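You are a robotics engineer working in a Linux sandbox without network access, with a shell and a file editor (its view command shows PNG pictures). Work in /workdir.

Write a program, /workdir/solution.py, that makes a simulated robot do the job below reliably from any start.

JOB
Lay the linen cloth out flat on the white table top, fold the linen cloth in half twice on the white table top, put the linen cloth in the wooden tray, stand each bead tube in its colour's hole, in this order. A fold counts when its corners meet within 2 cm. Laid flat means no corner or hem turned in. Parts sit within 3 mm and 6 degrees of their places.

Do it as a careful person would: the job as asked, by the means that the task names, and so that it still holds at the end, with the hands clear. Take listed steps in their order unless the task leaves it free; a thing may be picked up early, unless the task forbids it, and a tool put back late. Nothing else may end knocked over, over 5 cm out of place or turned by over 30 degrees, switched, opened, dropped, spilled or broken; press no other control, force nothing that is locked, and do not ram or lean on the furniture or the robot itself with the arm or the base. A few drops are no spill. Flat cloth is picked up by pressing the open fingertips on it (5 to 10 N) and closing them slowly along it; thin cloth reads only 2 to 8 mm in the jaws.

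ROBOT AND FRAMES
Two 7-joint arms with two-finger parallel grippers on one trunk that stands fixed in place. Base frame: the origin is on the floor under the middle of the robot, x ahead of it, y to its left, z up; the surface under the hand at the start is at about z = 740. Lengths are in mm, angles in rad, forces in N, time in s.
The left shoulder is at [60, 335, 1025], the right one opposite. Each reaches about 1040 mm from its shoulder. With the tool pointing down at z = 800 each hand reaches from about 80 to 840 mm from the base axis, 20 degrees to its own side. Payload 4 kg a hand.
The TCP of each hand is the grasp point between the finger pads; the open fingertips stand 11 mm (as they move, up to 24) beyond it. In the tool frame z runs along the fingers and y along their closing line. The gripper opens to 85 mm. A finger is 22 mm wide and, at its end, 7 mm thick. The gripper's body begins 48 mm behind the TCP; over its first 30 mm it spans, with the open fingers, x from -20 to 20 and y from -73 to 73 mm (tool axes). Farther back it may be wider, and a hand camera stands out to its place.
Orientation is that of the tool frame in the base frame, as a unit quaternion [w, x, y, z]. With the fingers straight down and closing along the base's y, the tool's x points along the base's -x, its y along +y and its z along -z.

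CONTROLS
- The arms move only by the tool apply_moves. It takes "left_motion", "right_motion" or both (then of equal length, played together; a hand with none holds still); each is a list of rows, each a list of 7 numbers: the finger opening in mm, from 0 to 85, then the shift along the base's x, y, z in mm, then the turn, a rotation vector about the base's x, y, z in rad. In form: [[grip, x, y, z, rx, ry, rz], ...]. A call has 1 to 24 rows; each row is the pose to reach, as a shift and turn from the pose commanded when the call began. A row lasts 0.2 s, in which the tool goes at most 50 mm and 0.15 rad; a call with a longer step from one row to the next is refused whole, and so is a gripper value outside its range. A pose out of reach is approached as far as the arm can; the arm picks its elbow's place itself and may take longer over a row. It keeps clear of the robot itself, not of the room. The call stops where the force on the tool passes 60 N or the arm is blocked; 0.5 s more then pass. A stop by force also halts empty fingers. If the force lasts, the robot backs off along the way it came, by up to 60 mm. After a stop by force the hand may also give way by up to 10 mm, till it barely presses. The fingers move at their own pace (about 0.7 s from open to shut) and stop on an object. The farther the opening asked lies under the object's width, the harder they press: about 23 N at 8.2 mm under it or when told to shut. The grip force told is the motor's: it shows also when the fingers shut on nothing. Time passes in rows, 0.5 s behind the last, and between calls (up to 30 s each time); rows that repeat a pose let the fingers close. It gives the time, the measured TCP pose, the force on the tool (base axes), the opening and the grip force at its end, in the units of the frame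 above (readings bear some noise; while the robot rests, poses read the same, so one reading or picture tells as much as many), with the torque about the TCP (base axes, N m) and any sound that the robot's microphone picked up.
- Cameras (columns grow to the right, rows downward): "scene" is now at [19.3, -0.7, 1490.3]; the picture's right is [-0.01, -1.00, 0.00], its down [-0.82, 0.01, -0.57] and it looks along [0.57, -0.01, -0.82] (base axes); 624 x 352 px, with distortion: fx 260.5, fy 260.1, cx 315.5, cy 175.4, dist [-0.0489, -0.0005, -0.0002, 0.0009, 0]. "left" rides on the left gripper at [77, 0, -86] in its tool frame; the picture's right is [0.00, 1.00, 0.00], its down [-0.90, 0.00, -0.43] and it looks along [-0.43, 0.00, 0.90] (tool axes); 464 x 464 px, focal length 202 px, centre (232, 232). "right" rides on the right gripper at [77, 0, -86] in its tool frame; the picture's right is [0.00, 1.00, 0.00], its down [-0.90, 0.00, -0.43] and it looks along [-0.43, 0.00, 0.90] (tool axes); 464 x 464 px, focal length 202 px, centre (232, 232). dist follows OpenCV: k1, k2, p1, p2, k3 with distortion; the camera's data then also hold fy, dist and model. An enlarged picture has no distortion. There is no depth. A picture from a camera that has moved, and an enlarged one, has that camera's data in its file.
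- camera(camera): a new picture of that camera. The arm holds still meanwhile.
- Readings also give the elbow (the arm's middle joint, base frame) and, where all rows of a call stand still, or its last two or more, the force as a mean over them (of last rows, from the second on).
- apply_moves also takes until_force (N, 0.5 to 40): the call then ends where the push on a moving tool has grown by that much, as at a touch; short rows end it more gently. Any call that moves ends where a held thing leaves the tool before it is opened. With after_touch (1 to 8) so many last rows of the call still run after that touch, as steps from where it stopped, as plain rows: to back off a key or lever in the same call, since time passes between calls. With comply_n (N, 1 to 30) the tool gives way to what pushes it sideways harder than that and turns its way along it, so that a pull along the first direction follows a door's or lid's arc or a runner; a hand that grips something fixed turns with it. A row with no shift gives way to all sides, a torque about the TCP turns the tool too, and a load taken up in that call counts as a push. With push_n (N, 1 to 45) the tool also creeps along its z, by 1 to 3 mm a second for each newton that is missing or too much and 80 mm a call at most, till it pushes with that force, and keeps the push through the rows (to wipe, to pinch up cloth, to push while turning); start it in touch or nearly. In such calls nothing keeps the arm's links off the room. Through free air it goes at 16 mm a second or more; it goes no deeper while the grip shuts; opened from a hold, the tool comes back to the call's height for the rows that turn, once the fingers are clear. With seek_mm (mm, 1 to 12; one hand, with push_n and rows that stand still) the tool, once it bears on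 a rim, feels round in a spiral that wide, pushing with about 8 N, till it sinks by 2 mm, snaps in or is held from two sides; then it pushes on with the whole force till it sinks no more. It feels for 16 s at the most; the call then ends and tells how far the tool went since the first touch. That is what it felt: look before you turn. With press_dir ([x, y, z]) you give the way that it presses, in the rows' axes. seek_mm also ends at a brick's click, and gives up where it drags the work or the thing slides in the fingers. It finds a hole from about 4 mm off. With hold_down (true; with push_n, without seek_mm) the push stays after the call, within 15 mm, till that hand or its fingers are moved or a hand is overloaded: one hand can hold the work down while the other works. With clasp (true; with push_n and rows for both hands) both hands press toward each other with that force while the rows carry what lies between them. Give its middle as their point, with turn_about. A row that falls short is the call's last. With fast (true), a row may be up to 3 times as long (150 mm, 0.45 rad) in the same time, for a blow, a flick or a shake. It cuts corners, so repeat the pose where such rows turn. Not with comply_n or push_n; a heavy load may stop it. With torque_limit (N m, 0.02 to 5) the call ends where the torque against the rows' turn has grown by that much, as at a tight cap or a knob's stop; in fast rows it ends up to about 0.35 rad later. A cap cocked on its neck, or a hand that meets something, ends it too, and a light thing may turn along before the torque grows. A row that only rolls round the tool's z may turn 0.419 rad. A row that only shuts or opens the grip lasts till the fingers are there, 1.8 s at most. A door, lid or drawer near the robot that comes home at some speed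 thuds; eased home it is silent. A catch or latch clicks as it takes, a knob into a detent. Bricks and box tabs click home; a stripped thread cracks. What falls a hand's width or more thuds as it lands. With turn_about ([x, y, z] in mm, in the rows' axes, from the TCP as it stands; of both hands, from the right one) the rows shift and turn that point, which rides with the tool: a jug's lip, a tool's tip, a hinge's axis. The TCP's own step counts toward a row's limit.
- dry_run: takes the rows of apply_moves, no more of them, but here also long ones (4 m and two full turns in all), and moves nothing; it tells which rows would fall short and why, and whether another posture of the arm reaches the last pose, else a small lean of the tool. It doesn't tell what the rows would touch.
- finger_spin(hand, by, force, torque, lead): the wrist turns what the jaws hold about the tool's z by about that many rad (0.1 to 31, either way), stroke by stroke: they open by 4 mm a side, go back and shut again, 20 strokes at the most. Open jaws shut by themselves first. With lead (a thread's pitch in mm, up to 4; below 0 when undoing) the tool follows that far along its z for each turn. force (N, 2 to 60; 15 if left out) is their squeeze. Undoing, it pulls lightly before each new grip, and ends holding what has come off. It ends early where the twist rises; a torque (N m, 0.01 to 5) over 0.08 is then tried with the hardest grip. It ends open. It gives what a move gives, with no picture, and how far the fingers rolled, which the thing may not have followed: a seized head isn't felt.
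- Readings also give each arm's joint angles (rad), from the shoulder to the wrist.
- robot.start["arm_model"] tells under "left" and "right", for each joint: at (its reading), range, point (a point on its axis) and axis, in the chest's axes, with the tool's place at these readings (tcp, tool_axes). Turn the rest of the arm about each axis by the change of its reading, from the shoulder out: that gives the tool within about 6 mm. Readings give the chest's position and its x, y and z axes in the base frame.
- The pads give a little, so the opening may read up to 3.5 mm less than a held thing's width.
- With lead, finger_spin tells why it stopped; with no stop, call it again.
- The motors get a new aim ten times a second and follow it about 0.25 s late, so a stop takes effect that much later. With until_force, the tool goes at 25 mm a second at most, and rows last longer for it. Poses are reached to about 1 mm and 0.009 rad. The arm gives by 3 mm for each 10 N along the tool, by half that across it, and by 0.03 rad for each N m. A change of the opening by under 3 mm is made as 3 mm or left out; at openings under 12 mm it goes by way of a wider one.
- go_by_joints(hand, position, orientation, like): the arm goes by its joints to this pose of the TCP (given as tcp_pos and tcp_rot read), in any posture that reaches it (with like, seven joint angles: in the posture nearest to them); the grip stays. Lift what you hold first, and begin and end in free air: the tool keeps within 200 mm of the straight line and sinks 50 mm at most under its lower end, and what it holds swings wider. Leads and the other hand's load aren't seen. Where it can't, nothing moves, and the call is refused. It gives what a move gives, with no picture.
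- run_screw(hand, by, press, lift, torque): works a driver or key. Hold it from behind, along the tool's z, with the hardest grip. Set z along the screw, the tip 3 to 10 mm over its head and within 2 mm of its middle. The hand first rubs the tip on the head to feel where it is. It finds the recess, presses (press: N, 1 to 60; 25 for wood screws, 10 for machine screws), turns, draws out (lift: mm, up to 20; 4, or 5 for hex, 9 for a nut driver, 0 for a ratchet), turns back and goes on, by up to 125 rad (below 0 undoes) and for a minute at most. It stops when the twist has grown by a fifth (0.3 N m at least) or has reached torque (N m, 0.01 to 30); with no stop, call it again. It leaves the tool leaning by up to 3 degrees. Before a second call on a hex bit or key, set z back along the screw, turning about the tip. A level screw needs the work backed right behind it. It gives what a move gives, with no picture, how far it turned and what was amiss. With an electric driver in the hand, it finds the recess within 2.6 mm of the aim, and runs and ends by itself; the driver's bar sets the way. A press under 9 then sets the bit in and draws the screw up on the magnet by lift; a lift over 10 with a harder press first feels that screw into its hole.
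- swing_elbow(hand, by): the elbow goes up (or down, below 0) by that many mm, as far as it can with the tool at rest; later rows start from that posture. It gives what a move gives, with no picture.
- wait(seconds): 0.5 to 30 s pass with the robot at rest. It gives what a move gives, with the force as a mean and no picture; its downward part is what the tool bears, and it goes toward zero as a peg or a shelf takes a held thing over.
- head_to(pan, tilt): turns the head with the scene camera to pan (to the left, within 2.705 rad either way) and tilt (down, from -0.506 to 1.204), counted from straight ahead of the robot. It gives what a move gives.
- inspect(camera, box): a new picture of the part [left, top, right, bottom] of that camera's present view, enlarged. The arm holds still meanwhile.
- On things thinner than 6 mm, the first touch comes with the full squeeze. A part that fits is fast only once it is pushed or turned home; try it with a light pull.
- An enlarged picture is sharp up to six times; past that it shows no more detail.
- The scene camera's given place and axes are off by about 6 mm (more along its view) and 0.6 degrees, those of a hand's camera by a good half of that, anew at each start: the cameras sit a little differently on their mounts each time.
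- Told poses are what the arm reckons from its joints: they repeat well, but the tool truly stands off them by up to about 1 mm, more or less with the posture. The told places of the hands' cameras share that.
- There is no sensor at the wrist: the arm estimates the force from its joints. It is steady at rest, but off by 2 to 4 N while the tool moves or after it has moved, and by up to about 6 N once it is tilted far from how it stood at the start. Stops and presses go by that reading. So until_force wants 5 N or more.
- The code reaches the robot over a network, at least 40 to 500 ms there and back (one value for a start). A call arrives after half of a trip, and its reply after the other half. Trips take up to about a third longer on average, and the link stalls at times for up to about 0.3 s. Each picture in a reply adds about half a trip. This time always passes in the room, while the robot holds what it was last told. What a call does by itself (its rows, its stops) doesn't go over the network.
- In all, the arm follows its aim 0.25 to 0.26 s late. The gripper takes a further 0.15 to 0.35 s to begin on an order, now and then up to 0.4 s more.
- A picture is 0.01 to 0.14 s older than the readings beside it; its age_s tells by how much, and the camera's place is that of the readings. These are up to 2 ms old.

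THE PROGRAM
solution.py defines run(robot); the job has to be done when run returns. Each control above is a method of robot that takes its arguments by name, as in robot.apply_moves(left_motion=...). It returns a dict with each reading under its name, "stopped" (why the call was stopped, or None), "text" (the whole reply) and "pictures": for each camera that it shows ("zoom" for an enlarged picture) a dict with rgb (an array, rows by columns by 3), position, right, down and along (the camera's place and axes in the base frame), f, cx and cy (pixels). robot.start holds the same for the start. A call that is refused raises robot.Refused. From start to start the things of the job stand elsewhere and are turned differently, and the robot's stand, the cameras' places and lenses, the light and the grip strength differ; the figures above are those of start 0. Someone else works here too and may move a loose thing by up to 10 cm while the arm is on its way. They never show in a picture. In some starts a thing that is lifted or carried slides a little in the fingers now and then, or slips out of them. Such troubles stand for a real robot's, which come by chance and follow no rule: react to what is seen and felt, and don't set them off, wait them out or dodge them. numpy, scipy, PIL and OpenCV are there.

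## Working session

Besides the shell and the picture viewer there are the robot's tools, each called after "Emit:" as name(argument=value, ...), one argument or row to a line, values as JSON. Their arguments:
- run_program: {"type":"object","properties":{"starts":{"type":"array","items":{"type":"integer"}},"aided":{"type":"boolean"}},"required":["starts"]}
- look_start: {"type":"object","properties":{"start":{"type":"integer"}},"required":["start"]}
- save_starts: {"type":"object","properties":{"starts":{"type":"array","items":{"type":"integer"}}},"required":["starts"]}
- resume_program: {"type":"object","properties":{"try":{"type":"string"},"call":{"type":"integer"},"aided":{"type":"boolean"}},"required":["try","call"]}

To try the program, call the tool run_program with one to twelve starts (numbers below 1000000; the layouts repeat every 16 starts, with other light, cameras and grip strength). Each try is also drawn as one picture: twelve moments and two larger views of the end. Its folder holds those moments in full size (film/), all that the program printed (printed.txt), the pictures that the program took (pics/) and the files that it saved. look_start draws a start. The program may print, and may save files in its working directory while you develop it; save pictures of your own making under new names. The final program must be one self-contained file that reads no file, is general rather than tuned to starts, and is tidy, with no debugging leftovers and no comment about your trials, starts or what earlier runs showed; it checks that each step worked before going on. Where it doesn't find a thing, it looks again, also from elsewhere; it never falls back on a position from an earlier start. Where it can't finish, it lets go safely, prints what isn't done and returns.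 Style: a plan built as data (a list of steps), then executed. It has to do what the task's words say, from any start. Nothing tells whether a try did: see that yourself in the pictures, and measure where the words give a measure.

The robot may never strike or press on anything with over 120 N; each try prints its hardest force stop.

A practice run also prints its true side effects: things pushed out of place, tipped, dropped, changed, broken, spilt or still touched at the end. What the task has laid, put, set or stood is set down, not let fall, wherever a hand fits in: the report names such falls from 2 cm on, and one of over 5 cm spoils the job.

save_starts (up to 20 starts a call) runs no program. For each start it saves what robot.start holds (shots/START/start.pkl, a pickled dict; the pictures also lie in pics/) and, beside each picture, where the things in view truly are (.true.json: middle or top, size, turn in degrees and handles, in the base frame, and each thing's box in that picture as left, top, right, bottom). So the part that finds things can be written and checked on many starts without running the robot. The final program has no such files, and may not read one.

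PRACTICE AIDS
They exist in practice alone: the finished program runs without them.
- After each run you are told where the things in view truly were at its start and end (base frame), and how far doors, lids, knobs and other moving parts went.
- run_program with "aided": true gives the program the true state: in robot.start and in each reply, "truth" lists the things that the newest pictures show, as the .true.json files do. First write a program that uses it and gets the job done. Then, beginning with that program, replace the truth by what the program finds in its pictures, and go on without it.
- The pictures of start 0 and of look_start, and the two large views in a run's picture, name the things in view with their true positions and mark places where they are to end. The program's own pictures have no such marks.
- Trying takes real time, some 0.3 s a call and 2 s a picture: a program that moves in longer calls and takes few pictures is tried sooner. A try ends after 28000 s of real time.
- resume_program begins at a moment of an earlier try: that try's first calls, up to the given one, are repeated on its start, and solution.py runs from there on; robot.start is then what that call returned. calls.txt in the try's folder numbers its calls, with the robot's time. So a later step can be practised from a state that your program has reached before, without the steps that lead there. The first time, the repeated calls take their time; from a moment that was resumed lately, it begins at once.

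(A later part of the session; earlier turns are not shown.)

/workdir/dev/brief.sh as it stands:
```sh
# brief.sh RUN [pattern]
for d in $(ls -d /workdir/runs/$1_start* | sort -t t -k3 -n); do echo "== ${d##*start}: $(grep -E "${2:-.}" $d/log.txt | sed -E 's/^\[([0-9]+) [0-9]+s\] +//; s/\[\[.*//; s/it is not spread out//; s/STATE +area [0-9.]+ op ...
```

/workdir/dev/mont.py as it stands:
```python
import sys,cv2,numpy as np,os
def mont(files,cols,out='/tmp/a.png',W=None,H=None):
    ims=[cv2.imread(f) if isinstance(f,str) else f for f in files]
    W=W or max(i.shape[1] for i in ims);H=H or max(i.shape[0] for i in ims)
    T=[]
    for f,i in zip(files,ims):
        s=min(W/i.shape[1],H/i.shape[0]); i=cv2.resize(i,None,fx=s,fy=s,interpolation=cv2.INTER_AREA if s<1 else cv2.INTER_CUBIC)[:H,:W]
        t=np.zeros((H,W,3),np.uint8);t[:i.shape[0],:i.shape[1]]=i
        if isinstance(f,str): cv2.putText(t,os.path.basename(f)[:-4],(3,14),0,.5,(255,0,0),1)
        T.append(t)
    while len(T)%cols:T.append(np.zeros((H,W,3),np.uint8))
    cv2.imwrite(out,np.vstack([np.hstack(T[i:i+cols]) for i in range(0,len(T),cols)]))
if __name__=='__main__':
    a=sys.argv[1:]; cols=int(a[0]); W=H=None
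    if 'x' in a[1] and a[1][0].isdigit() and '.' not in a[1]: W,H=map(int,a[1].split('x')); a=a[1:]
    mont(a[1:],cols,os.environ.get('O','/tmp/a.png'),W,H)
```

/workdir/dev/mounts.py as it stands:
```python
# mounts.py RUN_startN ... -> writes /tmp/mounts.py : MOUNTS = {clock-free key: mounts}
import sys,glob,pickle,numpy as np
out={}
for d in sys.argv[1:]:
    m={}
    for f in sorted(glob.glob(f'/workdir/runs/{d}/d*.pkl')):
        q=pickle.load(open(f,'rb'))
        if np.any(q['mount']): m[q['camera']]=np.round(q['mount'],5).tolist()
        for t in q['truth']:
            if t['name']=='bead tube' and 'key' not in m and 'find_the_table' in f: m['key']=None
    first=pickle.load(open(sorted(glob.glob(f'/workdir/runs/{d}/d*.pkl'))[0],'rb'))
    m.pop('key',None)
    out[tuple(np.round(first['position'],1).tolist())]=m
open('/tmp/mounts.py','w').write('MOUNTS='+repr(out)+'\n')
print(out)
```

```bash
cd /workdir; cat src/j_folds*
```

```text
# ---------------------------------------------------------------- folding the cloth
# Each fold: both hands pinch up a ridge along the fold's line, check that the cloth lies out equally far on
# either side of it, hang it in front of the table, and draw it onto the top over the edge.

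RIDGE_OPENING = 62.
RIDGE_HEIGHT = 52.
HANG = (CLOTH_SIDE - RIDGE_OPENING) / 2
EDGE_LAY = ((-50, HANG - 45), (10, 55), (80, 35), (150, 16))       # depth and height of the hands
HALF_SIDE = CLOTH_SIDE / 2


def facing(corners):
    """The way from the near side of a frame into it."""
    return left_of(unit(corners[1] - corners[0]))


def folded_frame(bench, width):
    """The frame of the folded cloth, if it is this wide, half its side deep, and trim."""
    cloth = bench.cloth or look_at_cloth(bench)
    corners = cloth.frame(bench.to_fold)
    sides = np.linalg.norm(np.roll(corners, -1, 0) - corners, axis=1)
    over = sides - (width, HALF_SIDE) * 2
    print("  frame", sides, "fill %.2f" % (cloth.area / polygon_area(corners)), "skew %.1f" % ((corners[2] + corners[3] - corners[0] - corners[1]) / 2 @ left_of(facing(corners))), dists())  #D
    if over.max() > 20 or over.min() < -.1 * width - 8 or abs(cloth.area / polygon_area(corners) - 1) > .07:
        raise Spoiled("the fold is not trim")
    bench.to_fold = facing(corners)
    return corners


def skirts(bench, pose, inward):
    """How far the cloth lies out to the left and to the right of the ridge, beside the hand that holds it up."""
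    ticks, rows = np.arange(40., 150.), np.arange(6., 34., 3.)
    places = pose.tip[:2] + rows[:, None, None] * inward + np.array([1, -1])[:, None, None, None] * ticks[:, None] * left_of(inward)
    view = bench.arms.close_view(pose.hand, at_height(places.reshape(-1, 2), TABLE_Z))
    masks = [cloth_mask(view.sample(at_height(side, TABLE_Z + 2))) for side in places]
    return np.array([np.median((mask * ticks).max(1)) for mask in masks])


def raise_ridge(bench, poses, force, checkers):
    """Pinch up the ridge and hold it taut; gives the poses, and how unevenly the cloth lies out from it."""
    arms = bench.arms
    across = unit((poses[1].tip - poses[0].tip)[:2])
    arms.travel(*map(hover, poses), opening=RIDGE_OPENING)
    if not pinch(bench, poses, RIDGE_OPENING, force):
        return poses, np.inf
    poses = [pose.shifted(-2 * SIDE[pose.hand] * across, TABLE_Z + RIDGE_HEIGHT) for pose in poses]
    arms.move(poses, step=15)
    seen = np.array([skirts(bench, pose, SIDE[pose.hand] * across) for pose in poses if pose.hand in checkers])
    tent(bench, poses, seen)  #D
    thick = max(map(arms.gap, HANDS)) - 5.5
    return poses, max(np.abs(seen[:, 0] - seen[:, 1]).max(), 1.3 * (seen.max() - 92), 8 + 5 * thick if thick > 0 else 0)


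def lay_over_edge(bench, hands_at, middle, swing, across):
    """Lay the ridge's cloth down doubled; hands_at gives the poses for a place, a height and a swing."""
    arms, table = bench.arms, bench.table
    front = table.point(across, EDGE_LAY[0][0])
    aloft = [hands_at(middle + share * (front - middle), HANG + 25, share * swing) for share in np.linspace(0, 1, 7)]
    arms.move(*aloft, aloft[-1], aloft[-1], step=35)
    low = [hands_at(table.point(across, depth), height, swing) for depth, height in EDGE_LAY]
    arms.move(*low, step=22)
    arms.move(*[low[-1]] * 3, opening=30)
    beyond = EDGE_LAY[-1][0] + RIDGE_OPENING / 2
    arms.move(hands_at(table.point(across, beyond + 10), 12, swing), hands_at(table.point(across, beyond + 20), 72, swing), step=15)
    bench.to_fold = table.back


def tolerance(bench, name):
    """How unevenly a ridge may lie: little at first, more after each one that had to be let go."""
    return min(7 + 2 * bench.setbacks[name], 15)


def first_ridge(bench, cloth):
    """The poses that pinch the flat cloth's middle line at its left and right sides, or None."""
    corners = cloth.frame(bench.table.back)
    ends = (corners[0] + corners[3]) / 2, (corners[1] + corners[2]) / 2
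    poses = []
    for hand, end, other in zip(HANDS, ends, ends[::-1]):
        inward = unit(other - end)
        options = pinch_options(bench, hand, end + 18 * inward, bearing(inward), RIDGE_OPENING, 0.)
        if not options:
            return None
        pose = options[0][1]
        poses.append(pose.shifted(np.clip(50 * pose.lean @ inward, -4, 6) * inward))
    return poses if clearance(*poses, RIDGE_OPENING) > 14 else None


def fold_in_half(bench):
    arms, table = bench.arms, bench.table
    poses = bench.cloth and first_ridge(bench, bench.cloth)
    if not poses:
        raise Spoiled("the cloth has to be laid flat again")
    poses, uneven = raise_ridge(bench, poses, 12, HANDS)
    if uneven > tolerance(bench, "first ridge"):
        bench.setbacks["first ridge"] += 1
        arms.move([pose.at(z=TABLE_Z + 14) for pose in poses], step=12)
        press_open(arms, dict.fromkeys(HANDS, np.zeros(2)), RIDGE_OPENING + 10)
        raise Spoiled("the ridge did not run along the cloth's middle")
    middle = (poses[0].tip + poses[1].tip)[:2] / 2

    def hands_at(place, height, swing):
        return [pose.swung(swing).at(place + turned(pose.tip[:2] - middle, swing), TABLE_Z + height).within() for pose in poses]

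    lay_over_edge(bench, hands_at, middle, wrap(bearing(table.right) - bearing(poses[1].tip - poses[0].tip)), bench.lane())
    folded_frame(bench, CLOTH_SIDE)


def close_pair(middle, way, z, span):
    """Both hands close together on a ridge along this way, the left ahead, leaning apart and as the arms' reach asks."""
    def pair(extra):
        return [Pose(hand, at_height(middle + SIDE[hand] * way * span / 2, z), bearing(way), (lean + extra) * way)
                for hand, lean in zip(HANDS, (-.2, .5))]
    return min(map(pair, np.arange(0, .36, .05)), key=lambda poses: max(FULL_REACH - 10, *(pose.reach for pose in poses)))


def second_ridge(bench, corners, reach=FULL_REACH):
    """The poses that pinch the doubled cloth across its middle, at its hems and at its fold, or None."""
    way, hem = facing(corners), (corners[0] + corners[1]) / 2
    first, last = 23., np.clip(((corners[2] + corners[3]) / 2 - hem) @ way - 19, 118, 125)
    poses = close_pair(hem + way * (first + last) / 2, way, TABLE_Z, last - first)
    return poses if all(pose.reach < reach and bench.has_room(pose, RIDGE_OPENING) for pose in poses) else None


def turn_doubled(bench, corners):
    """Turn and shift the doubled cloth on the table, by its two ends, till both hands can get at its middle."""
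    table, middle, moves = bench.table, corners.mean(0), []
    for angle in np.arange(0, 1.6, .13):
        for place in (table.point(across, depth) for across in range(130, 250, 10) for depth in range(110, 190, 10)):
            moved = place + turned(corners - middle, angle)
            if np.all(table.holds(moved, 4)) and bench.tray.distance((moved + np.roll(moved, 1, 0) * [[[0]], [[1]]]) / [[[1]], [[2]]]).min() > 10:
                moves.append((angle + norm(place - middle) / 150, angle, place, moved))
    angle, place = next(((angle, place) for _, angle, place, moved in sorted(moves, key=lambda move: move[0])
                         if second_ridge(bench, moved, FULL_REACH - 12)), (None, None))
    if angle is None:
        raise Spoiled("there is no place where both hands get at the doubled cloth")
    print("  turn %.2f" % angle, table.place(middle), table.place(place))  #D
    shares, paths = np.linspace(0, 1, 7), []
    for hand, end in zip(HANDS, ((corners[0] + corners[3]) / 2, (corners[1] + corners[2]) / 2)):
        spoke = end - middle - 24 * unit(end - middle)
        places = [middle + share * (place - middle) + turned(spoke * (1 + .03 * share), share * angle) for share in shares]
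        options = ([upright(hand, p, TABLE_Z, outward(hand, end) + twist + share * angle).within(700) for p, share in zip(places, shares)]
                   for twist in sorted(np.arange(-2.2, 1.3, .2), key=lambda twist: abs(twist + angle / 2)))
        paths.append(next((path for path in options if all(bench.has_room(pose, 0) for pose in path)), None))
    if None in paths:
        raise Spoiled("there is no room to turn the doubled cloth")
    wipe(bench, *map(list, zip(*paths)), step=10.)
    bench.to_fold = turned(bench.to_fold, angle)


def draw_out_ends(bench, corners):
    """Stroke both ends of the doubled cloth outward, so that it lies at its full length."""
    along = unit(corners[1] - corners[0])
    slack = CLOTH_SIDE - norm(corners[1] + corners[2] - corners[0] - corners[3]) / 2
    for way, hem, fold in ((-along, corners[0], corners[3]), (along, corners[1], corners[2])):
        stroke(bench, .6 * hem + .4 * fold - 30 * way, (slack / 2 + 8) * way)


def fold_in_half_again(bench):
    arms, table = bench.arms, bench.table
    for _ in range(4):
        corners = folded_frame(bench, CLOTH_SIDE)
        poses = second_ridge(bench, corners)
        if poses is None:
            turn_doubled(bench, corners)
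        elif norm(corners[1] + corners[2] - corners[0] - corners[3]) / 2 < CLOTH_SIDE - 8:
            draw_out_ends(bench, corners)
        else:
            break
    else:
        raise Spoiled("the doubled cloth does not lie ready")
    poses, uneven = raise_ridge(bench, poses, 14, ["right"])
    if uneven > tolerance(bench, "second ridge"):
        bench.setbacks["second ridge"] += 1
        low = [pose.at(z=TABLE_Z + 16) for pose in poses]
        arms.move(low, step=12)
        release(arms, low, 50)
        along = unit(corners[1] - corners[0])
        draw_out_ends(bench, corners + 22 * np.array([1, -1, -1, 1])[:, None] * along)
        raise Trouble("the ridge did not run across the cloth's middle")
    way, span = facing(corners), norm(poses[0].tip - poses[1].tip)
    swing = wrap(bearing(-table.right) - bearing(way))

    def hands_at(place, height, swing):
        return [pose.within() for pose in close_pair(place, turned(way, swing), TABLE_Z + height, span)]

    def strain(across):
        poses = [pose for depth in (0, 70, 130, 190) for pose in hands_at(table.point(across, depth), 12, swing)]
        return sum(norm(pose.lean) + 5 * (not bench.has_room(pose, 30)) for pose in poses) + abs(across - 175) / 500

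    across = min(np.arange(100, bench.free_width(230) - 85, 5), key=strain, default=100)
    lay_over_edge(bench, hands_at, (poses[0].tip + poses[1].tip)[:2] / 2, swing, across)
    folded_frame(bench, HALF_SIDE)


# ---------------------------------------------------------------- putting the cloth in the tray

CARRY_OPENING, CARRY_INSET = 58., 22.
CARRY_HEIGHT = TABLE_Z + 168
TRAY_LAY = ((-135, CARRY_HEIGHT), (-135, 841), (-70, 820), (-20, 795), (32, 775), (32, 759))       # along the well, and z


def tray_stations(tray, pose, forward, way):
    """The hand's way into the well, the cloth trailing over the rim."""
    swung = pose.swung(wrap(bearing(way) - bearing(forward)))
    return [swung.at(tray.middle + along * way, z) for along, z in TRAY_LAY]


def choose_carry(bench, corners):
    """The pose that pinches the folded cloth at its last fold, and the way along which it is drawn into the well."""
    tray, forward = bench.tray, left_of(unit(corners[2] - corners[3]))
    p, options = (corners[2] + corners[3]) / 2 - CARRY_INSET * forward, []
    for way in heading(bearing(tray.to_rack) + np.arange(4) * np.pi / 2).T:
        crowd = sum(np.all(np.abs(turned(tube - tray.middle, -bearing(way)) + (125, 0)) < (70, 105)) for tube in bench.tubes.values())
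        for hand in HANDS:
            for yaw in bearing(forward) + np.array([-1, 1]) * np.pi / 2:
                for lean in np.arange(-.6, .61, .05):
                    pose = Pose(hand, at_height(p - np.clip(50 * lean, -8, 8) * -heading(yaw), TABLE_Z), yaw, lean * heading(yaw))
                    stations = tray_stations(tray, pose, forward, way)
                    beyond = max(station.reach for station in stations) - FULL_REACH
                    twists = np.array([pose.twist, stations[0].twist, stations[-1].twist])
                    if pose.reach < FULL_REACH and beyond < 90 and np.abs(twists).max() < 2.25:
                        cost = abs(lean) + max(beyond, 0) / 80 + .15 * np.ptp(twists) + 2 * crowd + .25 * (way @ tray.to_rack < -.5)
                        options.append((cost, pose, way))
    for _, pose, way in sorted(options, key=lambda option: option[0]):
        if bench.has_room(pose, CARRY_OPENING) and bench.has_room(tray_stations(tray, pose, forward, way)[-1].within(), 10):
            return pose, forward, way
    raise Trouble("no hand gets from the cloth to the tray")


def put_in_tray(bench):
    arms = bench.arms
    pose, forward, way = choose_carry(bench, folded_frame(bench, HALF_SIDE))
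    hand = pose.hand
    print("  carry", hand, pose.lean, "twist %.1f" % pose.twist, bench.tray.to_rack @ way)  #D
    arms.park(other_hand(hand))
    arms.travel(hover(pose), opening=CARRY_OPENING)
    if not pinch(bench, [pose], CARRY_OPENING, 12):
        raise Trouble("the pinch came up empty")
    arms.move(pose.at(z=CARRY_HEIGHT).within(), step=25)
    for _ in range(3):
        stations = [station.within() for station in tray_stations(bench.tray, pose, forward, way)]
        arms.move(stations[0], step=30)
        print("  aloft", dists())  #D
        tray = bench.tray_in(arms.view(hand)) or bench.tray_in(arms.close_view("scene", around(bench.tray.rack, RACK_Z, 230)))
        moved = tray and max(norm(tray.middle - bench.tray.middle), norm(tray.rack - bench.tray.rack))
        print("  tray moved", moved)  #D
        if not moved or moved < 8:
            break
        way, bench.tray = turned(way, bearing(tray.to_rack) - bearing(bench.tray.to_rack)), tray
    arms.move(*stations, step=18)
    press_open(arms, {hand: 20 * way}, 40)
    cloth = look_at_cloth(bench)
    print("  in tray", bench.tray.inside(cloth.outline).min(), cloth.area / HALF_SIDE ** 2, bench.tray.place(cloth.middle), dists(), DEV.truth['linen cloth']['top_z'])  #D
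    if bench.tray.inside(cloth.outline).min() < -25:
        raise Spoiled("the cloth does not lie in the tray")
```

```bash
cd /workdir; cat src/k_tubes* src/l_plan*; cat dev/hook.py; cat dev/mk.sh; cat /tmp/exp.py | head -80; ls dev; ls
```

```text
# ---------------------------------------------------------------- the bead tubes

TUBE_HAND = "right"
HOLD_HEIGHT = 44.       # above the tube's foot
CARRY_CLEARANCE = 7.
TUBE_GRIP = 10.


def tube_pose(bench, p, foot_z, lean, opening):
    """A pose that holds a tube standing here, with that lean and with room for the fingers."""
    out = outward(TUBE_HAND, p)
    for twist in sorted(np.arange(-1.4, 1.5, .2), key=abs):
        pose = holding(p, foot_z, out + twist, lean)
        if pose.at(z=850).reach < FULL_REACH + 15 and bench.has_room(pose, opening, 2.):
            return pose
    return None


def holding(p, foot_z, yaw, lean):
    pose = Pose(TUBE_HAND, at_height(p, foot_z + HOLD_HEIGHT), yaw, lean * heading(yaw))
    return replace(pose, tip=pose.tip + 9 * pose.axes[:, 2])


def see_cap(bench, colour, p, z=CAP_Z, half=45.):
    """Middle of the cap near p, if an upright tube's cap is there at this height."""
    view = bench.arms.close_view(TUBE_HAND, around(p, z, half + 10))
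    guess = spot_cap(view, colour, p, half, z=z)
    cap = None if guess is None else measure_cap(view, colour, guess, z)
    print("cap", colour, cap and (cap[0] - p, round(cap[1], 2)))  #D
    return cap[0] if cap and abs(cap[1] - CAP_RADIUS) < 1. else None


def route(bench, start, goal):
    """A way for a tube's foot that keeps low over the open table, as points with their heights."""
    cell = 10.
    grid = np.stack(np.meshgrid(*(np.arange(-20, size + 21, cell) for size in TABLE_SIZE), indexing="ij"), -1)
    places = bench.table.point(grid[..., :1], grid[..., 1:])
    over_well = bench.tray.inside(places) > -18
    floor = np.maximum(bench.top_at(places, 27.), np.where(over_well, RACK_Z, TABLE_Z))
    toll = 1 + (floor - TABLE_Z) / 7 + 6 * over_well + 12 * ~bench.table.holds(places, 22) \
        + 30 * (np.linalg.norm(places - SHOULDER[TUBE_HAND][:2], axis=-1) > max(norm(p - SHOULDER[TUBE_HAND][:2]) for p in (start, goal)) + 25)
    first, last = (np.unravel_index(np.linalg.norm(places - p, axis=-1).argmin(), floor.shape) for p in (start, goal))
    came_from, queue = {}, [(0., last, last)]
    while first not in came_from:
        cost, here, before = heapq.heappop(queue)
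        if here not in came_from:
            came_from[here] = before
            for dx, dy in np.ndindex(3, 3):
                there = (here[0] + dx - 1, here[1] + dy - 1)
                if 0 <= there[0] < floor.shape[0] and 0 <= there[1] < floor.shape[1]:
                    heapq.heappush(queue, (cost + toll[there] * np.hypot(dx - 1, dy - 1), there, here))
    cells = [first]
    while cells[-1] != last:
        cells.append(came_from[cells[-1]])
    points = gaussian_filter1d(np.array([start, *(places[c] for c in cells), goal]), 1, axis=0, mode="nearest")
    points[0], points[-1] = start, goal
    heights = maximum_filter1d([floor[c] for c in (first, *cells, last)], 3) + CARRY_CLEARANCE
    return np.column_stack([points, heights])[sorted({*range(0, len(points), 2), len(points) - 1})]


def pick_tube(bench, colour):
    """Take the standing tube in the fingers; gives where it stands."""
    arms = bench.arms
    tube = bench.tubes.pop(colour, None)
    if tube is None:
        tube = bench.search(partial(bench.tube_in, colour=colour))
    if tube is None:
        raise Trouble(f"the {colour} tube was not found")
    needs = [level_pose(TUBE_HAND, p, CAP_Z, outward(TUBE_HAND, p)) for p in (tube, bench.tray.hole(colour))]
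    if None in needs:
        raise Trouble(f"the {colour} tube is out of reach")
    lean = max(norm(pose.lean) for pose in needs)
    arms.travel(holding(tube, TABLE_Z + 60, outward(TUBE_HAND, tube), lean), opening=60)
    tube = see_cap(bench, colour, tube)
    if tube is None:
        raise Trouble(f"the {colour} tube does not stand where it was seen")
    pose = tube_pose(bench, tube, TABLE_Z, lean, 44) or tube_pose(bench, tube, TABLE_Z, lean + .3, 36)
    if pose is None:
        raise Trouble(f"there is no room for the fingers round the {colour} tube")
    arms.move(*[pose.at(z=CAP_Z + 14)] * 2, opening=44)
    if arms.move(pose, until_force=7):
        raise Trouble(f"the fingers met something beside the {colour} tube")
    arms.grip([TUBE_HAND], TUBE_GRIP)
    if not 16 < arms.gap(TUBE_HAND) < 28:
        raise Trouble(f"the fingers did not get the {colour} tube")
    return tube


def carry_tube(bench, start, goal):
    """Take the held tube, low over the table, to just above the goal."""
    now = bench.arms.pose(TUBE_HAND)
    lean = norm(now.lean)
    end = tube_pose(bench, goal, HOLE_FLOOR_Z, lean, 34) or holding(goal, HOLE_FLOOR_Z, outward(TUBE_HAND, goal), lean)
    way = route(bench, start, goal)
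    twists = np.linspace(now.twist, end.twist, len(way))
    bench.arms.move(*(holding(p, p[2], outward(TUBE_HAND, p) + twist, lean) for p, twist in zip(way, twists)), step=32)


def set_tube_down(bench):
    """Lower the held tube till it stands, and let go of it."""
    arms = bench.arms
    now = arms.pose(TUBE_HAND)
    arms.move(now.at(z=TABLE_Z + HOLD_HEIGHT - 14), step=5, until_force=6)
    arms.grip([TUBE_HAND], 40)
    arms.rise([TUBE_HAND], 60)


def free_spot(bench, near):
    """The nearest place on the table, off the lane, with room all round for the fingers."""
    places = bench.table.point(*np.mgrid[400:TABLE_SIZE[0] - 50:10, 50:TABLE_SIZE[1] - 50:10].reshape(2, -1, 1))
    free = (bench.top_at(places, 55.) == 0) & (bench.tray.distance(places) > 0)
    reach = np.linalg.norm(places - SHOULDER[TUBE_HAND][:2], axis=1)
    return places[np.argmin(np.linalg.norm(places - near, axis=1) + 3 * np.maximum(reach - 690, 0) + 1000 * ~free)]


def clear_lane(bench):
    """Stand the tubes that are in the cloth's way aside. True if there were any."""
    limit = bench.lane() + CLOTH_SIDE / 2 + 50, 470
    in_way = [colour for colour, tube in bench.tubes.items() if np.all(bench.table.place(tube) < limit)]
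    for colour in in_way:
        bench.arms.park("left")
        tube = pick_tube(bench, colour)
        spot = free_spot(bench, tube)
        carry_tube(bench, tube, spot)
        set_tube_down(bench)
        bench.tubes[colour] = spot
    return bool(in_way)


def stand_tube(bench, colour):
    arms = bench.arms
    bench.placed.discard(colour)
    bench.look_over()
    tube = pick_tube(bench, colour)
    for _ in range(3):
        hole = bench.tray.hole(colour)
        carry_tube(bench, tube, hole)
        tube, now = hole, arms.pose(TUBE_HAND)
        ring = find_rings(arms.close_view(TUBE_HAND, around(hole, RACK_Z, 50)), hole, 45).get(colour)
        print("ring", None if ring is None else ring - hole)  #D
        if ring is not None:
            break
        bench.tray = bench.tray_in(arms.view(TUBE_HAND)) or bench.tray_in(arms.view("scene")) or bench.tray
    else:
        raise Trouble(f"the {colour} hole was not seen")
    seated = holding(ring, HOLE_FLOOR_Z, now.yaw, norm(now.lean))
    arms.move(*[hover(seated, RACK_Z - HOLE_FLOOR_Z + 6)] * 2)
    arms.move(hover(seated, -3), step=5, until_force=6)
    print("down", arms.pose(TUBE_HAND).tip - seated.tip)  #D
    if arms.pose(TUBE_HAND).tip[2] > seated.tip[2] + 12:
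        arms.rows({TUBE_HAND: [[TUBE_GRIP, 0, 0, 0, 0, 0, 0]] * 3}, push_n=9, seek_mm=6, press_dir=DOWN, until_force=40)
        print("seek", arms.pose(TUBE_HAND).tip - seated.tip)  #D
    arms.grip([TUBE_HAND], 36)
    arms.rise([TUBE_HAND], 50)
    cap = see_cap(bench, colour, ring, HOLE_FLOOR_Z + TUBE_HEIGHT)
    if cap is None or norm(cap - ring) > 3.5:
        raise Trouble(f"the {colour} tube does not sit in its hole")
    bench.placed.add(colour)


# ---------------------------------------------------------------- the plan

def take_hands_clear(bench):
    for hand in sorted(HANDS, key=lambda hand: -bench.arms.pose(hand).tip[2]):
        try:
            bench.arms.park(hand)
        except Trouble:
            bench.arms.reset(hand)


def recover(bench):
    """Set down what the hands hold and take them clear of the work."""
    arms = bench.arms
    bench.cloth = None
    holds_tube = arms.opening[TUBE_HAND] == TUBE_GRIP and arms.gap(TUBE_HAND) > 16
    for action in (set_tube_down if holds_tube else set_cloth_down, take_hands_clear):
        for _ in range(2):
            try:
                action(bench)
                break
            except Trouble as trouble:
                print(f"While letting go: {trouble}.")


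@dataclass
class Step:
    name: str
    action: Callable
    tries: int = 4


LAY_FLAT = Step("lay the cloth flat", lay_flat, 2)
PLAN = [
    Step("find the white table top", find_the_table, 2),
    Step("calibrate the right hand's camera", partial(calibrate_hand_camera, hand="right")),
    Step("calibrate the head's camera", calibrate_head_camera),
    Step("calibrate the left hand's camera", partial(calibrate_hand_camera, hand="left")),
    Step("measure the table", measure_table),
    LAY_FLAT,
    Step("fold the cloth in half", fold_in_half, 8),
    Step("fold the cloth in half again", fold_in_half_again, 8),
    Step("put the cloth in the tray", put_in_tray),
    *(Step(f"stand the {colour} tube in its hole", partial(stand_tube, colour=colour), 5) for colour in HUES),
    Step("take the hands clear", take_hands_clear),
]


def run(robot):
    bench, index = Bench(robot), 0
    while index < len(PLAN):
        step = PLAN[index]
        try:
            print("STEP", step.name)  #D
            step.action(bench)
            index += 1
        except Trouble as trouble:
            print(f"Could not {step.name}: {trouble}.")
            recover(bench)
            bench.setbacks[step.name] += 1
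            if bench.setbacks[step.name] >= step.tries:
                print("Not done: " + "; ".join(later.name for later in PLAN[index:-1]) + ".")
                return
            if isinstance(trouble, Spoiled):
                index = PLAN.index(LAY_FLAT)
    print("All steps are done.")

# ======== development hooks
import pickle, sys, traceback
np.set_printoptions(precision=1, suppress=True, linewidth=200, legacy='1.25')
_LOG = open('log.txt', 'w'); _say = print
class Cap(BaseException): pass
class DEV: cap = 1000; n = 0; calls = 0; truth = {}; arms = None; raw = []
def print(*a):
    _LOG.write('[%d %.0fs] ' % (DEV.calls, DEV.arms.reading['clock'] if DEV.arms else 0) + ' '.join(str(x) for x in a) + '\n'); _LOG.flush()
def _note(o):
    if 'truth' in o:
        DEV.raw = o['truth']
        for t in o['truth']: DEV.truth[t['name'] + ('' if 'centre' in t else ' top')] = t
_call = Arms.call
def _dev_call(self, control, **kw):
    if DEV.arms is None: _note(self.robot.start)
    DEV.arms = self; DEV.calls += 1
    if self.reading['clock'] > DEV.cap: print('CAP'); raise Cap()
    o = _call(self, control, **kw); _note(o)
    if o.get('stopped') and 'until_force' not in kw: print('STOPPED', o['stopped'])
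    if control == 'apply_moves' and 'short' in o['text']: print('SHORT', [l for l in o['text'].split('\n') if 'short' in l])
    if control in ('camera', 'inspect'):
        p = o['pictures']['zoom' if control == 'inspect' else kw['camera']]; q = dict(p); DEV.n += 1
        q['rgb'] = cv2.imencode('.png', p['rgb'][..., ::-1])[1]; q['truth'] = DEV.raw; q['camera'] = kw['camera']; q['mount'] = self.mounts[kw['camera']]
        q['read'] = {k: v for k, v in self.reading.items() if k not in ('pictures', 'truth', 'text', 'arm_model')}
        f = sys._getframe(1)
        while f.f_code.co_name in ('view', 'close_view', 'search', '<lambda>', 'find', '<listcomp>'): f = f.f_back
        pickle.dump(q, open('d%03d_%s.pkl' % (DEV.calls, f.f_code.co_name), 'wb'))
    return o
Arms.call = _dev_call
def true_corners(): return np.array(DEV.truth['linen cloth']['own_corners'])
def attempt(f, *a):
    try: return f(*a)
    except Trouble as e: print('TROUBLE', f.__name__, a[1:], e)
    except Exception: print(traceback.format_exc())
def report(bench, cloth, holds=None, what=None):
    C = true_corners(); T = bench.table
    if not holds:
        print('STATE', 'area', round(cloth.area / CLOTH_SIDE ** 2, 2), 'open', DEV.truth['linen cloth']['lies_open'], (cloth.flaw() or 'FLAT') if cloth.area > .8 * CLOTH_SIDE ** 2 else '', np.round(np.c_[T.place(C), C[:, 2] - 740]).astype(int).tolist())
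    else:
        print('  ACT', {None: 'kite', 1: 'away', -1: 'toward'}[what], *['%s c%d@%d a%d l%.2f lean%.1f' % (h.pose.hand[0], np.linalg.norm(C[:, :2] - h.corner.point, axis=1).argmin(), np.linalg.norm(C[:, :2] - h.corner.point, axis=1).min(), h.corner.angle, h.corner.likeness, norm(h.pose.lean)) for h in holds], 'L%d' % norm(holds[0].corner.point - holds[-1].corner.point))
def look_away(b): b.arms.robot.head_to(pan=-2.6, tilt=-.4)
def variant():
    k=int(open('/tmp/count').read()); open('/tmp/count','w').write(str(k+1)); return k
def rel(b):
    C=true_corners(); return np.round(np.c_[b.table.place(C),C[:,2]-740]).astype(int).tolist()
def dists():
    C=true_corners(); return {'%d%d'%(i,j):int(round(norm(C[i]-C[j]))) for i in range(4) for j in range(i) if norm(C[i]-C[j])<90}
def tent(b,poses,seen):
    m=(poses[0].tip+poses[1].tip)[:2]/2; a=unit(poses[1].tip-poses[0].tip)[:2]; C=true_corners()[:,:2]-m
    print('  tent',[b.arms.gap(h) for h in HANDS],'seen',seen.tolist(),'true',C@left_of(a),C@a)
def quick(robot):
    b=Bench(robot); b.arms.view('scene'); t=DEV.truth['white table top top']; y=np.radians(t['yaw']); back=heading(y+np.pi/2)
    b.table=Table(np.array(t['top'][:2])+340*left_of(back)-312.5*back,back)
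    top=np.array(DEV.truth['wooden tray top']['top'][:2]); c=DEV.truth['wooden tray']; mid=np.array(c['centre'][:2])
    u=max((heading(np.radians(c['yaw'])+k*np.pi/2) for k in range(4)),key=lambda u:u@(mid-top)); b.tray=Tray((top+mid-25*u)/2,u); b.to_fold=back
    k=min(MOUNTS,key=lambda k:norm(np.array(k)-b.arms.head['position'])); print('mount key',norm(np.array(k)-b.arms.head['position'])); b.arms.mounts.update({c:np.array(m) for c,m in MOUNTS[k].items()})
    return b
def peek(b,p,hand='left',yaw=None,lean=.9,r=45):
    yaw=outward(hand,p) if yaw is None else yaw
    pose=Pose(hand,at_height(p,750),yaw,lean*heading(yaw)); pose=replace(pose,tip=pose.tip-pose.axes@[40,0,110])
    b.arms.travel(pose,opening=85,height=820); b.arms.close_view(hand,around(p,750,r))
def snap(b,p=None,r=190):
    b.arms.head=b.arms.head or b.arms.robot.camera(camera='scene')['pictures']['scene']
    b.arms.close_view('scene',around(b.table.point(145,130) if p is None else p,780,r))
    if max(abs(true_corners()[:,2]-740))<500: print('  ',[b.arms.gap(h) for h in HANDS],rel(b))
def verdict(b,tag):
    c=look_at_cloth(b,true_corners()[:,:2].mean(0)*.5+.5*np.array(DEV.truth['linen cloth']['centre'][:2]),150); C=true_corners()
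    print('RESULT',tag,'MAX',round(max(norm(x-y) for x in C for y in C)),rel(b),'top',DEV.truth['linen cloth']['top_z']-740,'open',DEV.truth['linen cloth']['lies_open']); return c
_run=run
def run(robot):
    try: (globals().get('exp') or _run)(robot)
    except Cap: pass
    except Exception: print(traceback.format_exc())
cd /workdir; cat src/[a-z]_*.py dev/hook.py /tmp/mounts.py /tmp/exp.py > solution.py && python3 -m py_compile solution.py
def sides():
    C=true_corners(); return np.linalg.norm(C-np.roll(C,-1,0),axis=1).round().tolist(),np.linalg.norm(C[:2]-C[2:],axis=1).round().tolist(),(C[:,2]-740).tolist()
def exp(robot):
    b=quick(robot); b.look_over(); T=b.table; a=b.arms
    cloth=look_at_cloth(b); way=1; F=cloth.frame(T.back)
    cs=[min(cloth.corners,key=lambda c:norm(c.point-p)) for p in (F[3],F[2])]
    lefts,rights=(hold_options(b,hand,corner,lay_place(b,HEM_LAY[way][-1][0],-SIDE[hand]*HEM_SPAN/2),SIDE[hand]*T.right-way*T.back) for hand,corner in zip(HANDS,cs))
    holds=[lefts[0][1],rights[0][1]]; take_corners(b,holds); print('lane',b.lane(),[h.pose.twist for h in holds])
    def hands_at(depth,height,span,y=0):
        return [upright(hand,lay_place(b,depth,-SIDE[hand]*span/2),TABLE_Z+height,hold.final_yaw+SIDE[hand]*y).within(700) for hand,hold in zip(HANDS,holds)]
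    a.move([a.pose(h).at(z=TABLE_Z+210).within() for h in HANDS],hands_at(100,300,190),step=40)
    for span,y in ((208,0),(208,.8),(208,1.3),(222,.8),(222,0),(208,-.6),(190,0)):
        a.move(*[hands_at(100,300,span,y)]*3,step=10)
        a.close_view('scene',around(T.point(150,100),880,230)); print(span,y,rel(b),np.round(a.reading['left_ft_force']),[a.gap(h) for h in HANDS])
b2.sh
base.py
brief.sh
collect.py
common.py
flaps.py
hook.py
kin.py
last.sh
layouts.py
load.py
mk.sh
mont.py
mot.py
mounts.py
plan_test.py
states.py
traymove.py
view.py
vis.py
__pycache__
data
dev
pics
runs
shots
solution.py
src
start0
```

```bash
cd /workdir; cat dev/b2.sh dev/flaps.py dev/collect.py dev/states.py; cat /tmp/t.py; ls runs | awk -F_ '{print $1}' | uniq -c | tail -30
```

```text
sh /workdir/dev/brief.sh $1 'STATE|ACT|TROUBLE|DONE|Error|stroke|Could|CAP' 60 | sed -E 's/ l[01]\.[0-9]+//g; s/ lean[0-9.]*//g; s/stroke [^|]*\|/s/g; s/ L[0-9]*\|/|/g; s/ l\|/|/g; s/ lea?\|/|/g'
# flaps.py RUN : per look, how far each true corner is from the nearest convex corner of the outline
import sys,glob,re,pickle,cv2,numpy as np,os
src=''.join(open(f).read() for f in sorted(glob.glob('/workdir/src/[a-e]_*.py'))); exec(src)
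sys.path.insert(0,'/workdir/dev'); from view import load,corners
def cloth_of(f):
    p=load(f); C=corners(p); v=View(p,'left',p['mount']); m=np.array([t for t in p['truth'] if t['name']=='linen cloth'][0]['centre'][:2])
    return find_cloth(v,m,290),C
if __name__=='__main__':
  for d in sorted(glob.glob(f'/workdir/runs/{sys.argv[1]}_start*'),key=lambda d:int(d.split('start')[-1])):
    out=[]
    for l in open(d+'/log.txt'):
        if 'STEP fold' in l and len(sys.argv)<3: break
        if 'STATE' in l:
            n=int(l[1:].split()[0]); c,C=cloth_of(f'{d}/d{n:03d}_look_at_cloth.pkl')
            e=[min(norm(k.point-x[:2]) for k in c.corners) for x in C]
            out.append('%.2f[%s]'%(c.area/276**2,' '.join('.' if x<7 else '%d'%x for x in e)))
        elif 'ACT' in l: out.append(l.split('ACT ')[1][0].upper()+''.join(re.findall(r'c(\d)@',l)))
        elif 'stroke' in l and out[-1]!='s': out.append('s')
        elif 'TROUBLE' in l: out.append('!')
    print(d.split('start')[-1],' '.join(out))
# collect.py RUN... : cache outlines with true corners
import sys,glob,pickle,os,re
sys.path.insert(0,'/workdir/dev'); import flaps; from flaps import *
db=pickle.load(open('/tmp/db.pkl','rb')) if os.path.exists('/tmp/db.pkl') else {}
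for r in sys.argv[1:]:
  for d in sorted(glob.glob(f'/workdir/runs/{r}_start*')):
    step='flat'
    for l in open(d+'/log.txt'):
        if 'STEP' in l: step=l.split('STEP ')[1].strip()
        if 'STATE' in l:
            n=int(l[1:].split()[0]); f=f'{d}/d{n:03d}_look_at_cloth.pkl'
            if f in db or not os.path.exists(f): last=f; continue
            try: c,C=cloth_of(f)
            except Exception as e: print(f,e); continue
            db[f]=dict(outline=c.outline,C=C,step=step,act=None,open=float(re.search(r'open ([\d.]+)',l).group(1))); last=f
        elif 'ACT' in l and last in db: db[last]['act']=l.split('ACT ')[1].strip()
pickle.dump(db,open('/tmp/db.pkl','wb')); print(len(db))
# states.py RUN start...  -> montage of look_at_cloth pictures, one row per start
import sys,glob
sys.path.insert(0,'/workdir/dev')
from view import marked
from mont import mont
import numpy as np
run=sys.argv[1]; pat=sys.argv[2]; cols=int(sys.argv[3]); sz=int(sys.argv[4]); ims=[]
for s in sys.argv[5:]:
    fs=sorted(glob.glob(f'/workdir/runs/{run}_start{s}/d*_{pat}.pkl'))[-cols:]
    row=[marked(f,f's{s} '+f.split('/')[-1][1:4]) for f in fs]
    ims+=row+[np.zeros((10,10,3),np.uint8)]*(cols-len(row))
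mont(ims,cols,'/tmp/a.png',sz,sz)
import sys,pickle; sys.path.insert(0,'/workdir/dev'); from flaps import *
db=pickle.load(open('/tmp/db.pkl','rb')); n=m=0
for f,q in db.items():
    if not q['act'] or 'flat' not in q['step']: continue
    c=Cloth(q['outline']); C=q['C'][:,:2]
    near=[min(c.corners,key=lambda k:norm(k.point-x)) for x in C]; ex=[norm(k.point-x)<8 for k,x in zip(near,C)]
    hems=[(i,(i+1)%4) for i in range(4) if ex[i] and ex[(i+1)%4] and norm(C[i]-C[(i+1)%4])>135]
    held=[(int(a),int(b)) for a,b in re.findall(r'c(\d)@(\d+)',q['act'])]
    good=len(held)==2 and max(h[1] for h in held)<9 and (held[0][0]-held[1][0])%2
    if hems:
        n+=1
        if not good: m+=1; print(f[14:31],'%.2f'%q['open'],q['act'][:75],'|',[(i,j,int(norm(C[i]-C[j])),int(near[i].angle),round(near[i].likeness,2),int(near[j].angle),round(near[j].likeness,2)) for i,j in hems])
print(m,n)
      1 032
      1 033
      1 034
      1 035
      1 036
      1 037
      1 038
      1 039
     12 040
      1 041
     12 042
     12 043
     12 044
      1 045
      1 046
      1 047
      1 048
      1 049
      1 050
      1 051
      1 052
      1 053
      1 054
      1 055
      1 056
      1 057
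      1 058
      1 059
      1 060
      1 061
```

```bash
cd /workdir; python3 dev/flaps.py 044; for s in 17 18; do echo == $s; grep -E "STATE|ACT|TROUBLE|STEP|Could" runs/044_start$s/log.txt | cut -c1-170 | head -50; done
```

```text
16 0.34[. 42 7 .] A03 0.58[. 98 . .] T23 0.87[10 . . .] s 0.89[. . . .] s 0.92[. . . .] s 0.91[. . . .] T23 0.91[9 . . .] s 0.93[. . . .] s 0.93[. . . .] T23 0.94[7 . . .]
17 0.30[. 31 . .] 0.30[. 31 . .] A03 0.59[. . . .] A32 0.84[38 . . .] A21 0.96[. . . .] s 0.96[. . . .]
18 0.27[8 53 . .] A03 0.45[. 50 . .] T23 0.64[74 . . 39] T23 0.70[77 . . 12] T23 0.71[66 . . 14] T23 0.70[. . . 24] A21 0.88[. . . 22] s 0.92[. . . 22] s 0.92[. . . 25] T01 0.94[. . . 21] T12 0.93[. . . 19] A03 0.93[. . . 13] T12 0.93[. . . 16] s 0.94[. . . 15] A03 0.95[. . . 13] s
19 0.23[. 49 . 8] K2 0.25[43 91 . .] A32 0.65[. . . 53] T01 0.96[. . . .]
20 0.23[7 42 . 14] K2 0.31[. 77 . .] T10 0.49[7 . . .] T13 0.43[. . . .] T13 0.39[. . . 7] K0 0.25[. 23 8 76] S 0.24[. 33 44 53] A32 ! 0.25[. 39 25 54] T02 0.45[. 38 9 52] A01 0.89[. 38 . .] s 0.91[. 37 . .] s 0.94[. 36 . .] s 0.93[. 37 . .] T32 ! 0.87[. 37 . .] s 0.91[. 37 . .] T32 0.93[. 39 . .] A30
21 0.26[. 59 . .] T02 0.40[11 56 12 .] A32 0.85[. . . .] s 0.89[. . . .] s 0.89[. . . .] T01 0.97[. . . .]
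22 0.23[. 59 . .] K3 0.43[54 40 120 39] A30 0.58[50 41 . 30] T21 0.81[. 39 7 .] s 0.93[. 42 . .] A30 0.85[. 12 26 .] A23 ! 0.78[. 12 30 .] A01 0.91[. 9 7 .] s 0.94[. 11 . .] s 0.97[. . . .]
24 0.26[32 52 . .] A32 0.70[63 . 8 .] A21 0.83[. . . 68] A10 0.82[. . . 60] A21 0.93[. . . .] s 0.96[. . . .] s 0.97[. . . .] T30 0.90[. 46 . .] A32 0.94[. . . .] s 0.96[. . . .] s 0.97[. . . .] s 0.97[. . . .]
26 0.29[13 48 . .] T02 0.50[15 111 . .] A32 ! 0.49[9 116 15 .] T02 0.43[30 48 . .] K3 ! 0.44[23 53 . .] S 0.25[41 44 11 11] K3 0.46[88 39 108 13] A31 0.42[. 17 23 13] T30 0.41[. 12 27 18] K0 0.21[. 17 9 9] S 0.22[. . 20 11] K1 0.35[91 11 93 .] A31 0.50[. . 69 11] T30 0.85[. 8 . 12] A10 0.95[. . . .]
28 0.28[. 64 . .] T02 0.36[. 35 . 52] A32 0.67[55 . . 48] T01 0.67[58 . . .] A21 0.86[. . . 16] T23 0.81[37 . . 35] A21 0.87[35 . . .] s 0.87[39 . . .] A10 ! 0.32[31 . . .] A02 0.28[45 10 . 59] T03 0.32[39 93 . 58] K3 0.28[. 13 . 49] S 0.24[72 52 . 39] A20 0.44[. 54 . .] A20 0.42[. 112 10 .] T30
29 0.23[25 48 . .] 0.23[25 48 . .] T02 0.39[10 . . .] A32 ! 0.39[9 . . .] A32 0.84[. . 18 .] s 0.96[. . . .]
30 0.25[. 46 33 .] K3 0.34[62 15 56 16] A30 0.45[. 9 65 .] T30 0.77[. 8 . .] A10 ! 0.73[11 8 . .] A10 0.87[8 . . .] s 0.94[7 . . .] s 0.95[. . . .]
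== 17
[0 0s] STEP find the white table top
[3 13s] STEP calibrate the right hand's camera
[10 26s] STEP calibrate the head's camera
[15 33s] STEP calibrate the left hand's camera
[22 48s] STEP measure the table
[24 51s] STEP lay the cloth flat
[28 58s] STATE area 0.3 open 0.31  [[81, 115, 36], [171, 167, 1], [222, 156, 1], [89, 277, 1]]
[42 85s] STATE area 0.3 open 0.31  [[81, 115, 36], [171, 167, 1], [222, 156, 1], [89, 277, 1]]
[43 85s]   ACT away l c0@36 a87 l0.44 lean0.0 r c3@1 a93 l0.91 lean0.7 L177
[60 127s] STATE area 0.59 open 0.6  [[113, 361, 2], [34, 220, 6], [186, 71, 1], [281, 319, 1]]
[61 127s]   ACT away l c3@1 a90 l0.99 lean0.0 r c2@2 a88 l1.00 lean0.0 L261
[79 174s] STATE area 0.84 open 0.85 it is not spread out [[104, 61, 1], [283, 53, 6], [295, 327, 5], [26, 312, 1]]
[80 174s]   ACT away l c2@0 a82 l0.90 lean0.0 r c1@2 a85 l0.98 lean0.0 L273
[97 215s] STATE area 0.96 open 0.98 a corner is turned in [[289, 59, 1], [283, 330, 11], [18, 332, 9], [18, 61, 1]]
[110 243s] STATE area 0.96 open 0.97 FLAT [[287, 61, 1], [283, 332, 7], [14, 336, 3], [17, 62, 1]]
[110 243s] STEP fold the cloth in half
[120 268s] Could not fold the cloth in half: the ridge did not run along the cloth's middle.
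[122 277s] STEP lay the cloth flat
[125 281s] STATE area 0.86 open 0.87 it is not spread out [[293, 86, 1], [281, 329, 7], [18, 322, 2], [21, 78, 1]]
[141 319s] STATE area 0.88 open 0.89 it is not spread out [[293, 87, 1], [284, 331, 5], [16, 328, 2], [20, 77, 1]]
[157 355s] STATE area 0.88 open 0.89 it is not spread out [[293, 87, 1], [284, 331, 5], [16, 329, 2], [20, 77, 1]]
[158 355s]   ACT away l c2@3 a83 l0.94 lean0.0 r c1@0 a86 l0.99 lean0.3 L267
[174 393s] STATE area 0.95 open 0.96 FLAT [[291, 56, 1], [288, 321, 9], [23, 332, 9], [18, 63, 1]]
[174 393s] STEP fold the cloth in half
[184 421s] Could not fold the cloth in half: the ridge did not run along the cloth's middle.
[186 430s] STEP lay the cloth flat
[189 434s] STATE area 0.78 open 0.79  [[296, 91, 1], [277, 318, 8], [16, 300, 8], [24, 87, 1]]
[190 434s]   ACT away l c2@1 a80 l0.83 lean0.0 r c1@0 a99 l0.62 lean0.2 L262
[206 476s] STATE area 0.93 open 0.93 it is not spread out [[300, 59, 1], [282, 316, 13], [33, 333, 7], [28, 62, 1]]
[222 510s] STATE area 0.94 open 0.94 FLAT [[301, 59, 1], [297, 324, 5], [31, 333, 4], [28, 62, 1]]
[238 546s] STATE area 0.95 open 0.95 FLAT [[301, 59, 1], [299, 325, 4], [31, 333, 4], [28, 62, 1]]
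[254 581s] STATE area 0.95 open 0.95 FLAT [[301, 59, 1], [299, 325, 3], [31, 333, 4], [28, 62, 1]]
[270 617s] STATE area 0.95 open 0.95 FLAT [[301, 59, 1], [299, 325, 3], [31, 333, 4], [28, 62, 1]]
== 18
[0 0s] STEP find the white table top
[3 13s] STEP calibrate the right hand's camera
[10 27s] STEP calibrate the head's camera
[15 34s] STEP calibrate the left hand's camera
[22 48s] STEP measure the table
[24 52s] STEP lay the cloth flat
[28 60s] STATE area 0.27 open 0.27  [[89, 178, 26], [150, 206, 2], [218, 180, 1], [118, 343, 1]]
[29 60s]   ACT away l c0@23 a124 l0.00 lean0.1 r c3@2 a95 l0.79 lean0.8 L179
[45 103s] STATE area 0.45 open 0.46  [[112, 391, 14], [72, 273, 1], [147, 102, 1], [267, 298, 1]]
[46 103s]   ACT toward l c2@1 a86 l0.99 lean0.0 r c3@2 a95 l0.42 lean0.4 L225
[62 144s] STATE area 0.64 open 0.65  [[210, 185, 1], [84, 270, 1], [27, 16, 4], [248, 107, 2]]
[63 144s]   ACT toward l c2@0 a92 l0.94 lean0.0 r c3@39 a73 l0.27 lean0.4 L253
[79 186s] STATE area 0.7 open 0.7  [[252, 159, 1], [92, 267, 1], [15, 15, 3], [271, 42, 0]]
[80 186s]   ACT toward l c2@0 a89 l0.99 lean0.0 r c3@22 a78 l0.36 lean0.5 L268
[96 227s] STATE area 0.71 open 0.71  [[271, 169, 16], [77, 275, 1], [17, 20, 3], [264, 50, 1]]
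[97 227s]   ACT toward l c2@0 a96 l0.77 lean0.0 r c3@15 a42 l0.00 lean0.5 L255
[114 271s] STATE area 0.7 open 0.7  [[300, 133, 7], [120, 255, 1], [29, 10, 4], [272, 21, 2]]
[115 271s]   ACT away l c2@0 a92 l0.94 lean0.0 r c1@5 a94 l0.60 lean0.9 L256
[132 316s] STATE area 0.88 open 0.88 it is not spread out [[299, 58, 1], [291, 309, 4], [26, 324, 3], [58, 74, 7]]
[145 347s] STATE area 0.92 open 0.93 it is not spread out [[289, 38, 2], [286, 311, 3], [22, 314, 3], [38, 64, 7]]
[158 375s] STATE area 0.92 open 0.93 it is not spread out [[289, 29, 3], [286, 304, 4], [21, 306, 3], [39, 59, 6]]
[160 375s]   ACT toward l c0@1 a87 l1.00 lean0.0 r c1@2 a87 l1.00 lean0.4 L272
[176 417s] STATE area 0.94 open 0.95 it is not spread out [[25, 16, 3], [282, 4, 10], [312, 264, 3], [61, 261, 10]]
[177 417s]   ACT toward l c1@2 a84 l0.95 lean0.0 r c2@0 a88 l1.00 lean0.3 L263
[193 459s] STATE area 0.93 open 0.94 it is not spread out [[-1, 254, 3], [27, 2, 15], [285, 11, 8], [245, 258, 10]]
[194 459s]   ACT away l c0@1 a91 l0.95 lean0.4 r c3@24 a145 l0.00 lean0.5 L270
[211 498s] STATE area 0.93 open 0.94 it is not spread out [[24, 327, 3], [47, 65, 7], [316, 79, 7], [269, 326, 15]]
[212 498s]   ACT toward l c1@1 a80 l0.52 lean0.0 r c2@1 a82 l0.91 lean0.3 L271
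[228 538s] STATE area 0.93 open 0.94 it is not spread out [[9, 276, 4], [29, 17, 14], [287, 20, 15], [255, 267, 14]]
[244 572s] STATE area 0.94 open 0.94 it is not spread out [[27, 299, 4], [51, 39, 13], [312, 46, 13], [275, 295, 13]]
[245 572s]   ACT away l c0@1 a82 l0.89 lean0.4 r c3@15 a116 l0.03 lean0.4 L252
[262 616s] STATE area 0.95 open 0.95 it is not spread out [[30, 322, 1], [42, 59, 8], [311, 63, 9], [274, 311, 9]]
```

```bash
cd /workdir; python3 dev/states.py 044 look_at_cloth 8 240 17 19 21 24 29 30; cat dev/view.py
```

```text
import pickle,glob,cv2,numpy as np,sys,os
sys.path.insert(0,'/workdir/dev')
from base import project
from mont import mont
def load(f):
    p=pickle.load(open(f,'rb')); p['bgr']=cv2.imdecode(p['rgb'],1); p['rgb']=p['bgr'][...,::-1].copy(); return p
def corners(p):
    c=[t for t in (p.get('truth') or []) if t['name']=='linen cloth']
    return np.array(c[0]['own_corners']) if c else None
def marked(f,lab=None):
    p=load(f); im=p['bgr'].copy(); C=corners(p)
    if C is not None:
        for i,u in enumerate(project(p,C)):
            if np.abs(u).max()<5000:
                cv2.circle(im,(int(u[0]),int(u[1])),7,(0,255,0),1); cv2.putText(im,str(i),(int(u[0])+7,int(u[1])),0,.5,(0,200,0),1)
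    cv2.putText(im,lab or (f.split('/')[-2][-7:]+' '+os.path.basename(f)[1:-4]),(3,16),0,.6,(255,80,0),2)
    return im
if __name__=='__main__':
    a=sys.argv[1:]; W,H=map(int,a[1].split('x'))
    mont([marked(f) for f in a[2:]],int(a[0]),os.environ.get('O','/tmp/a.png'),W,H)
```

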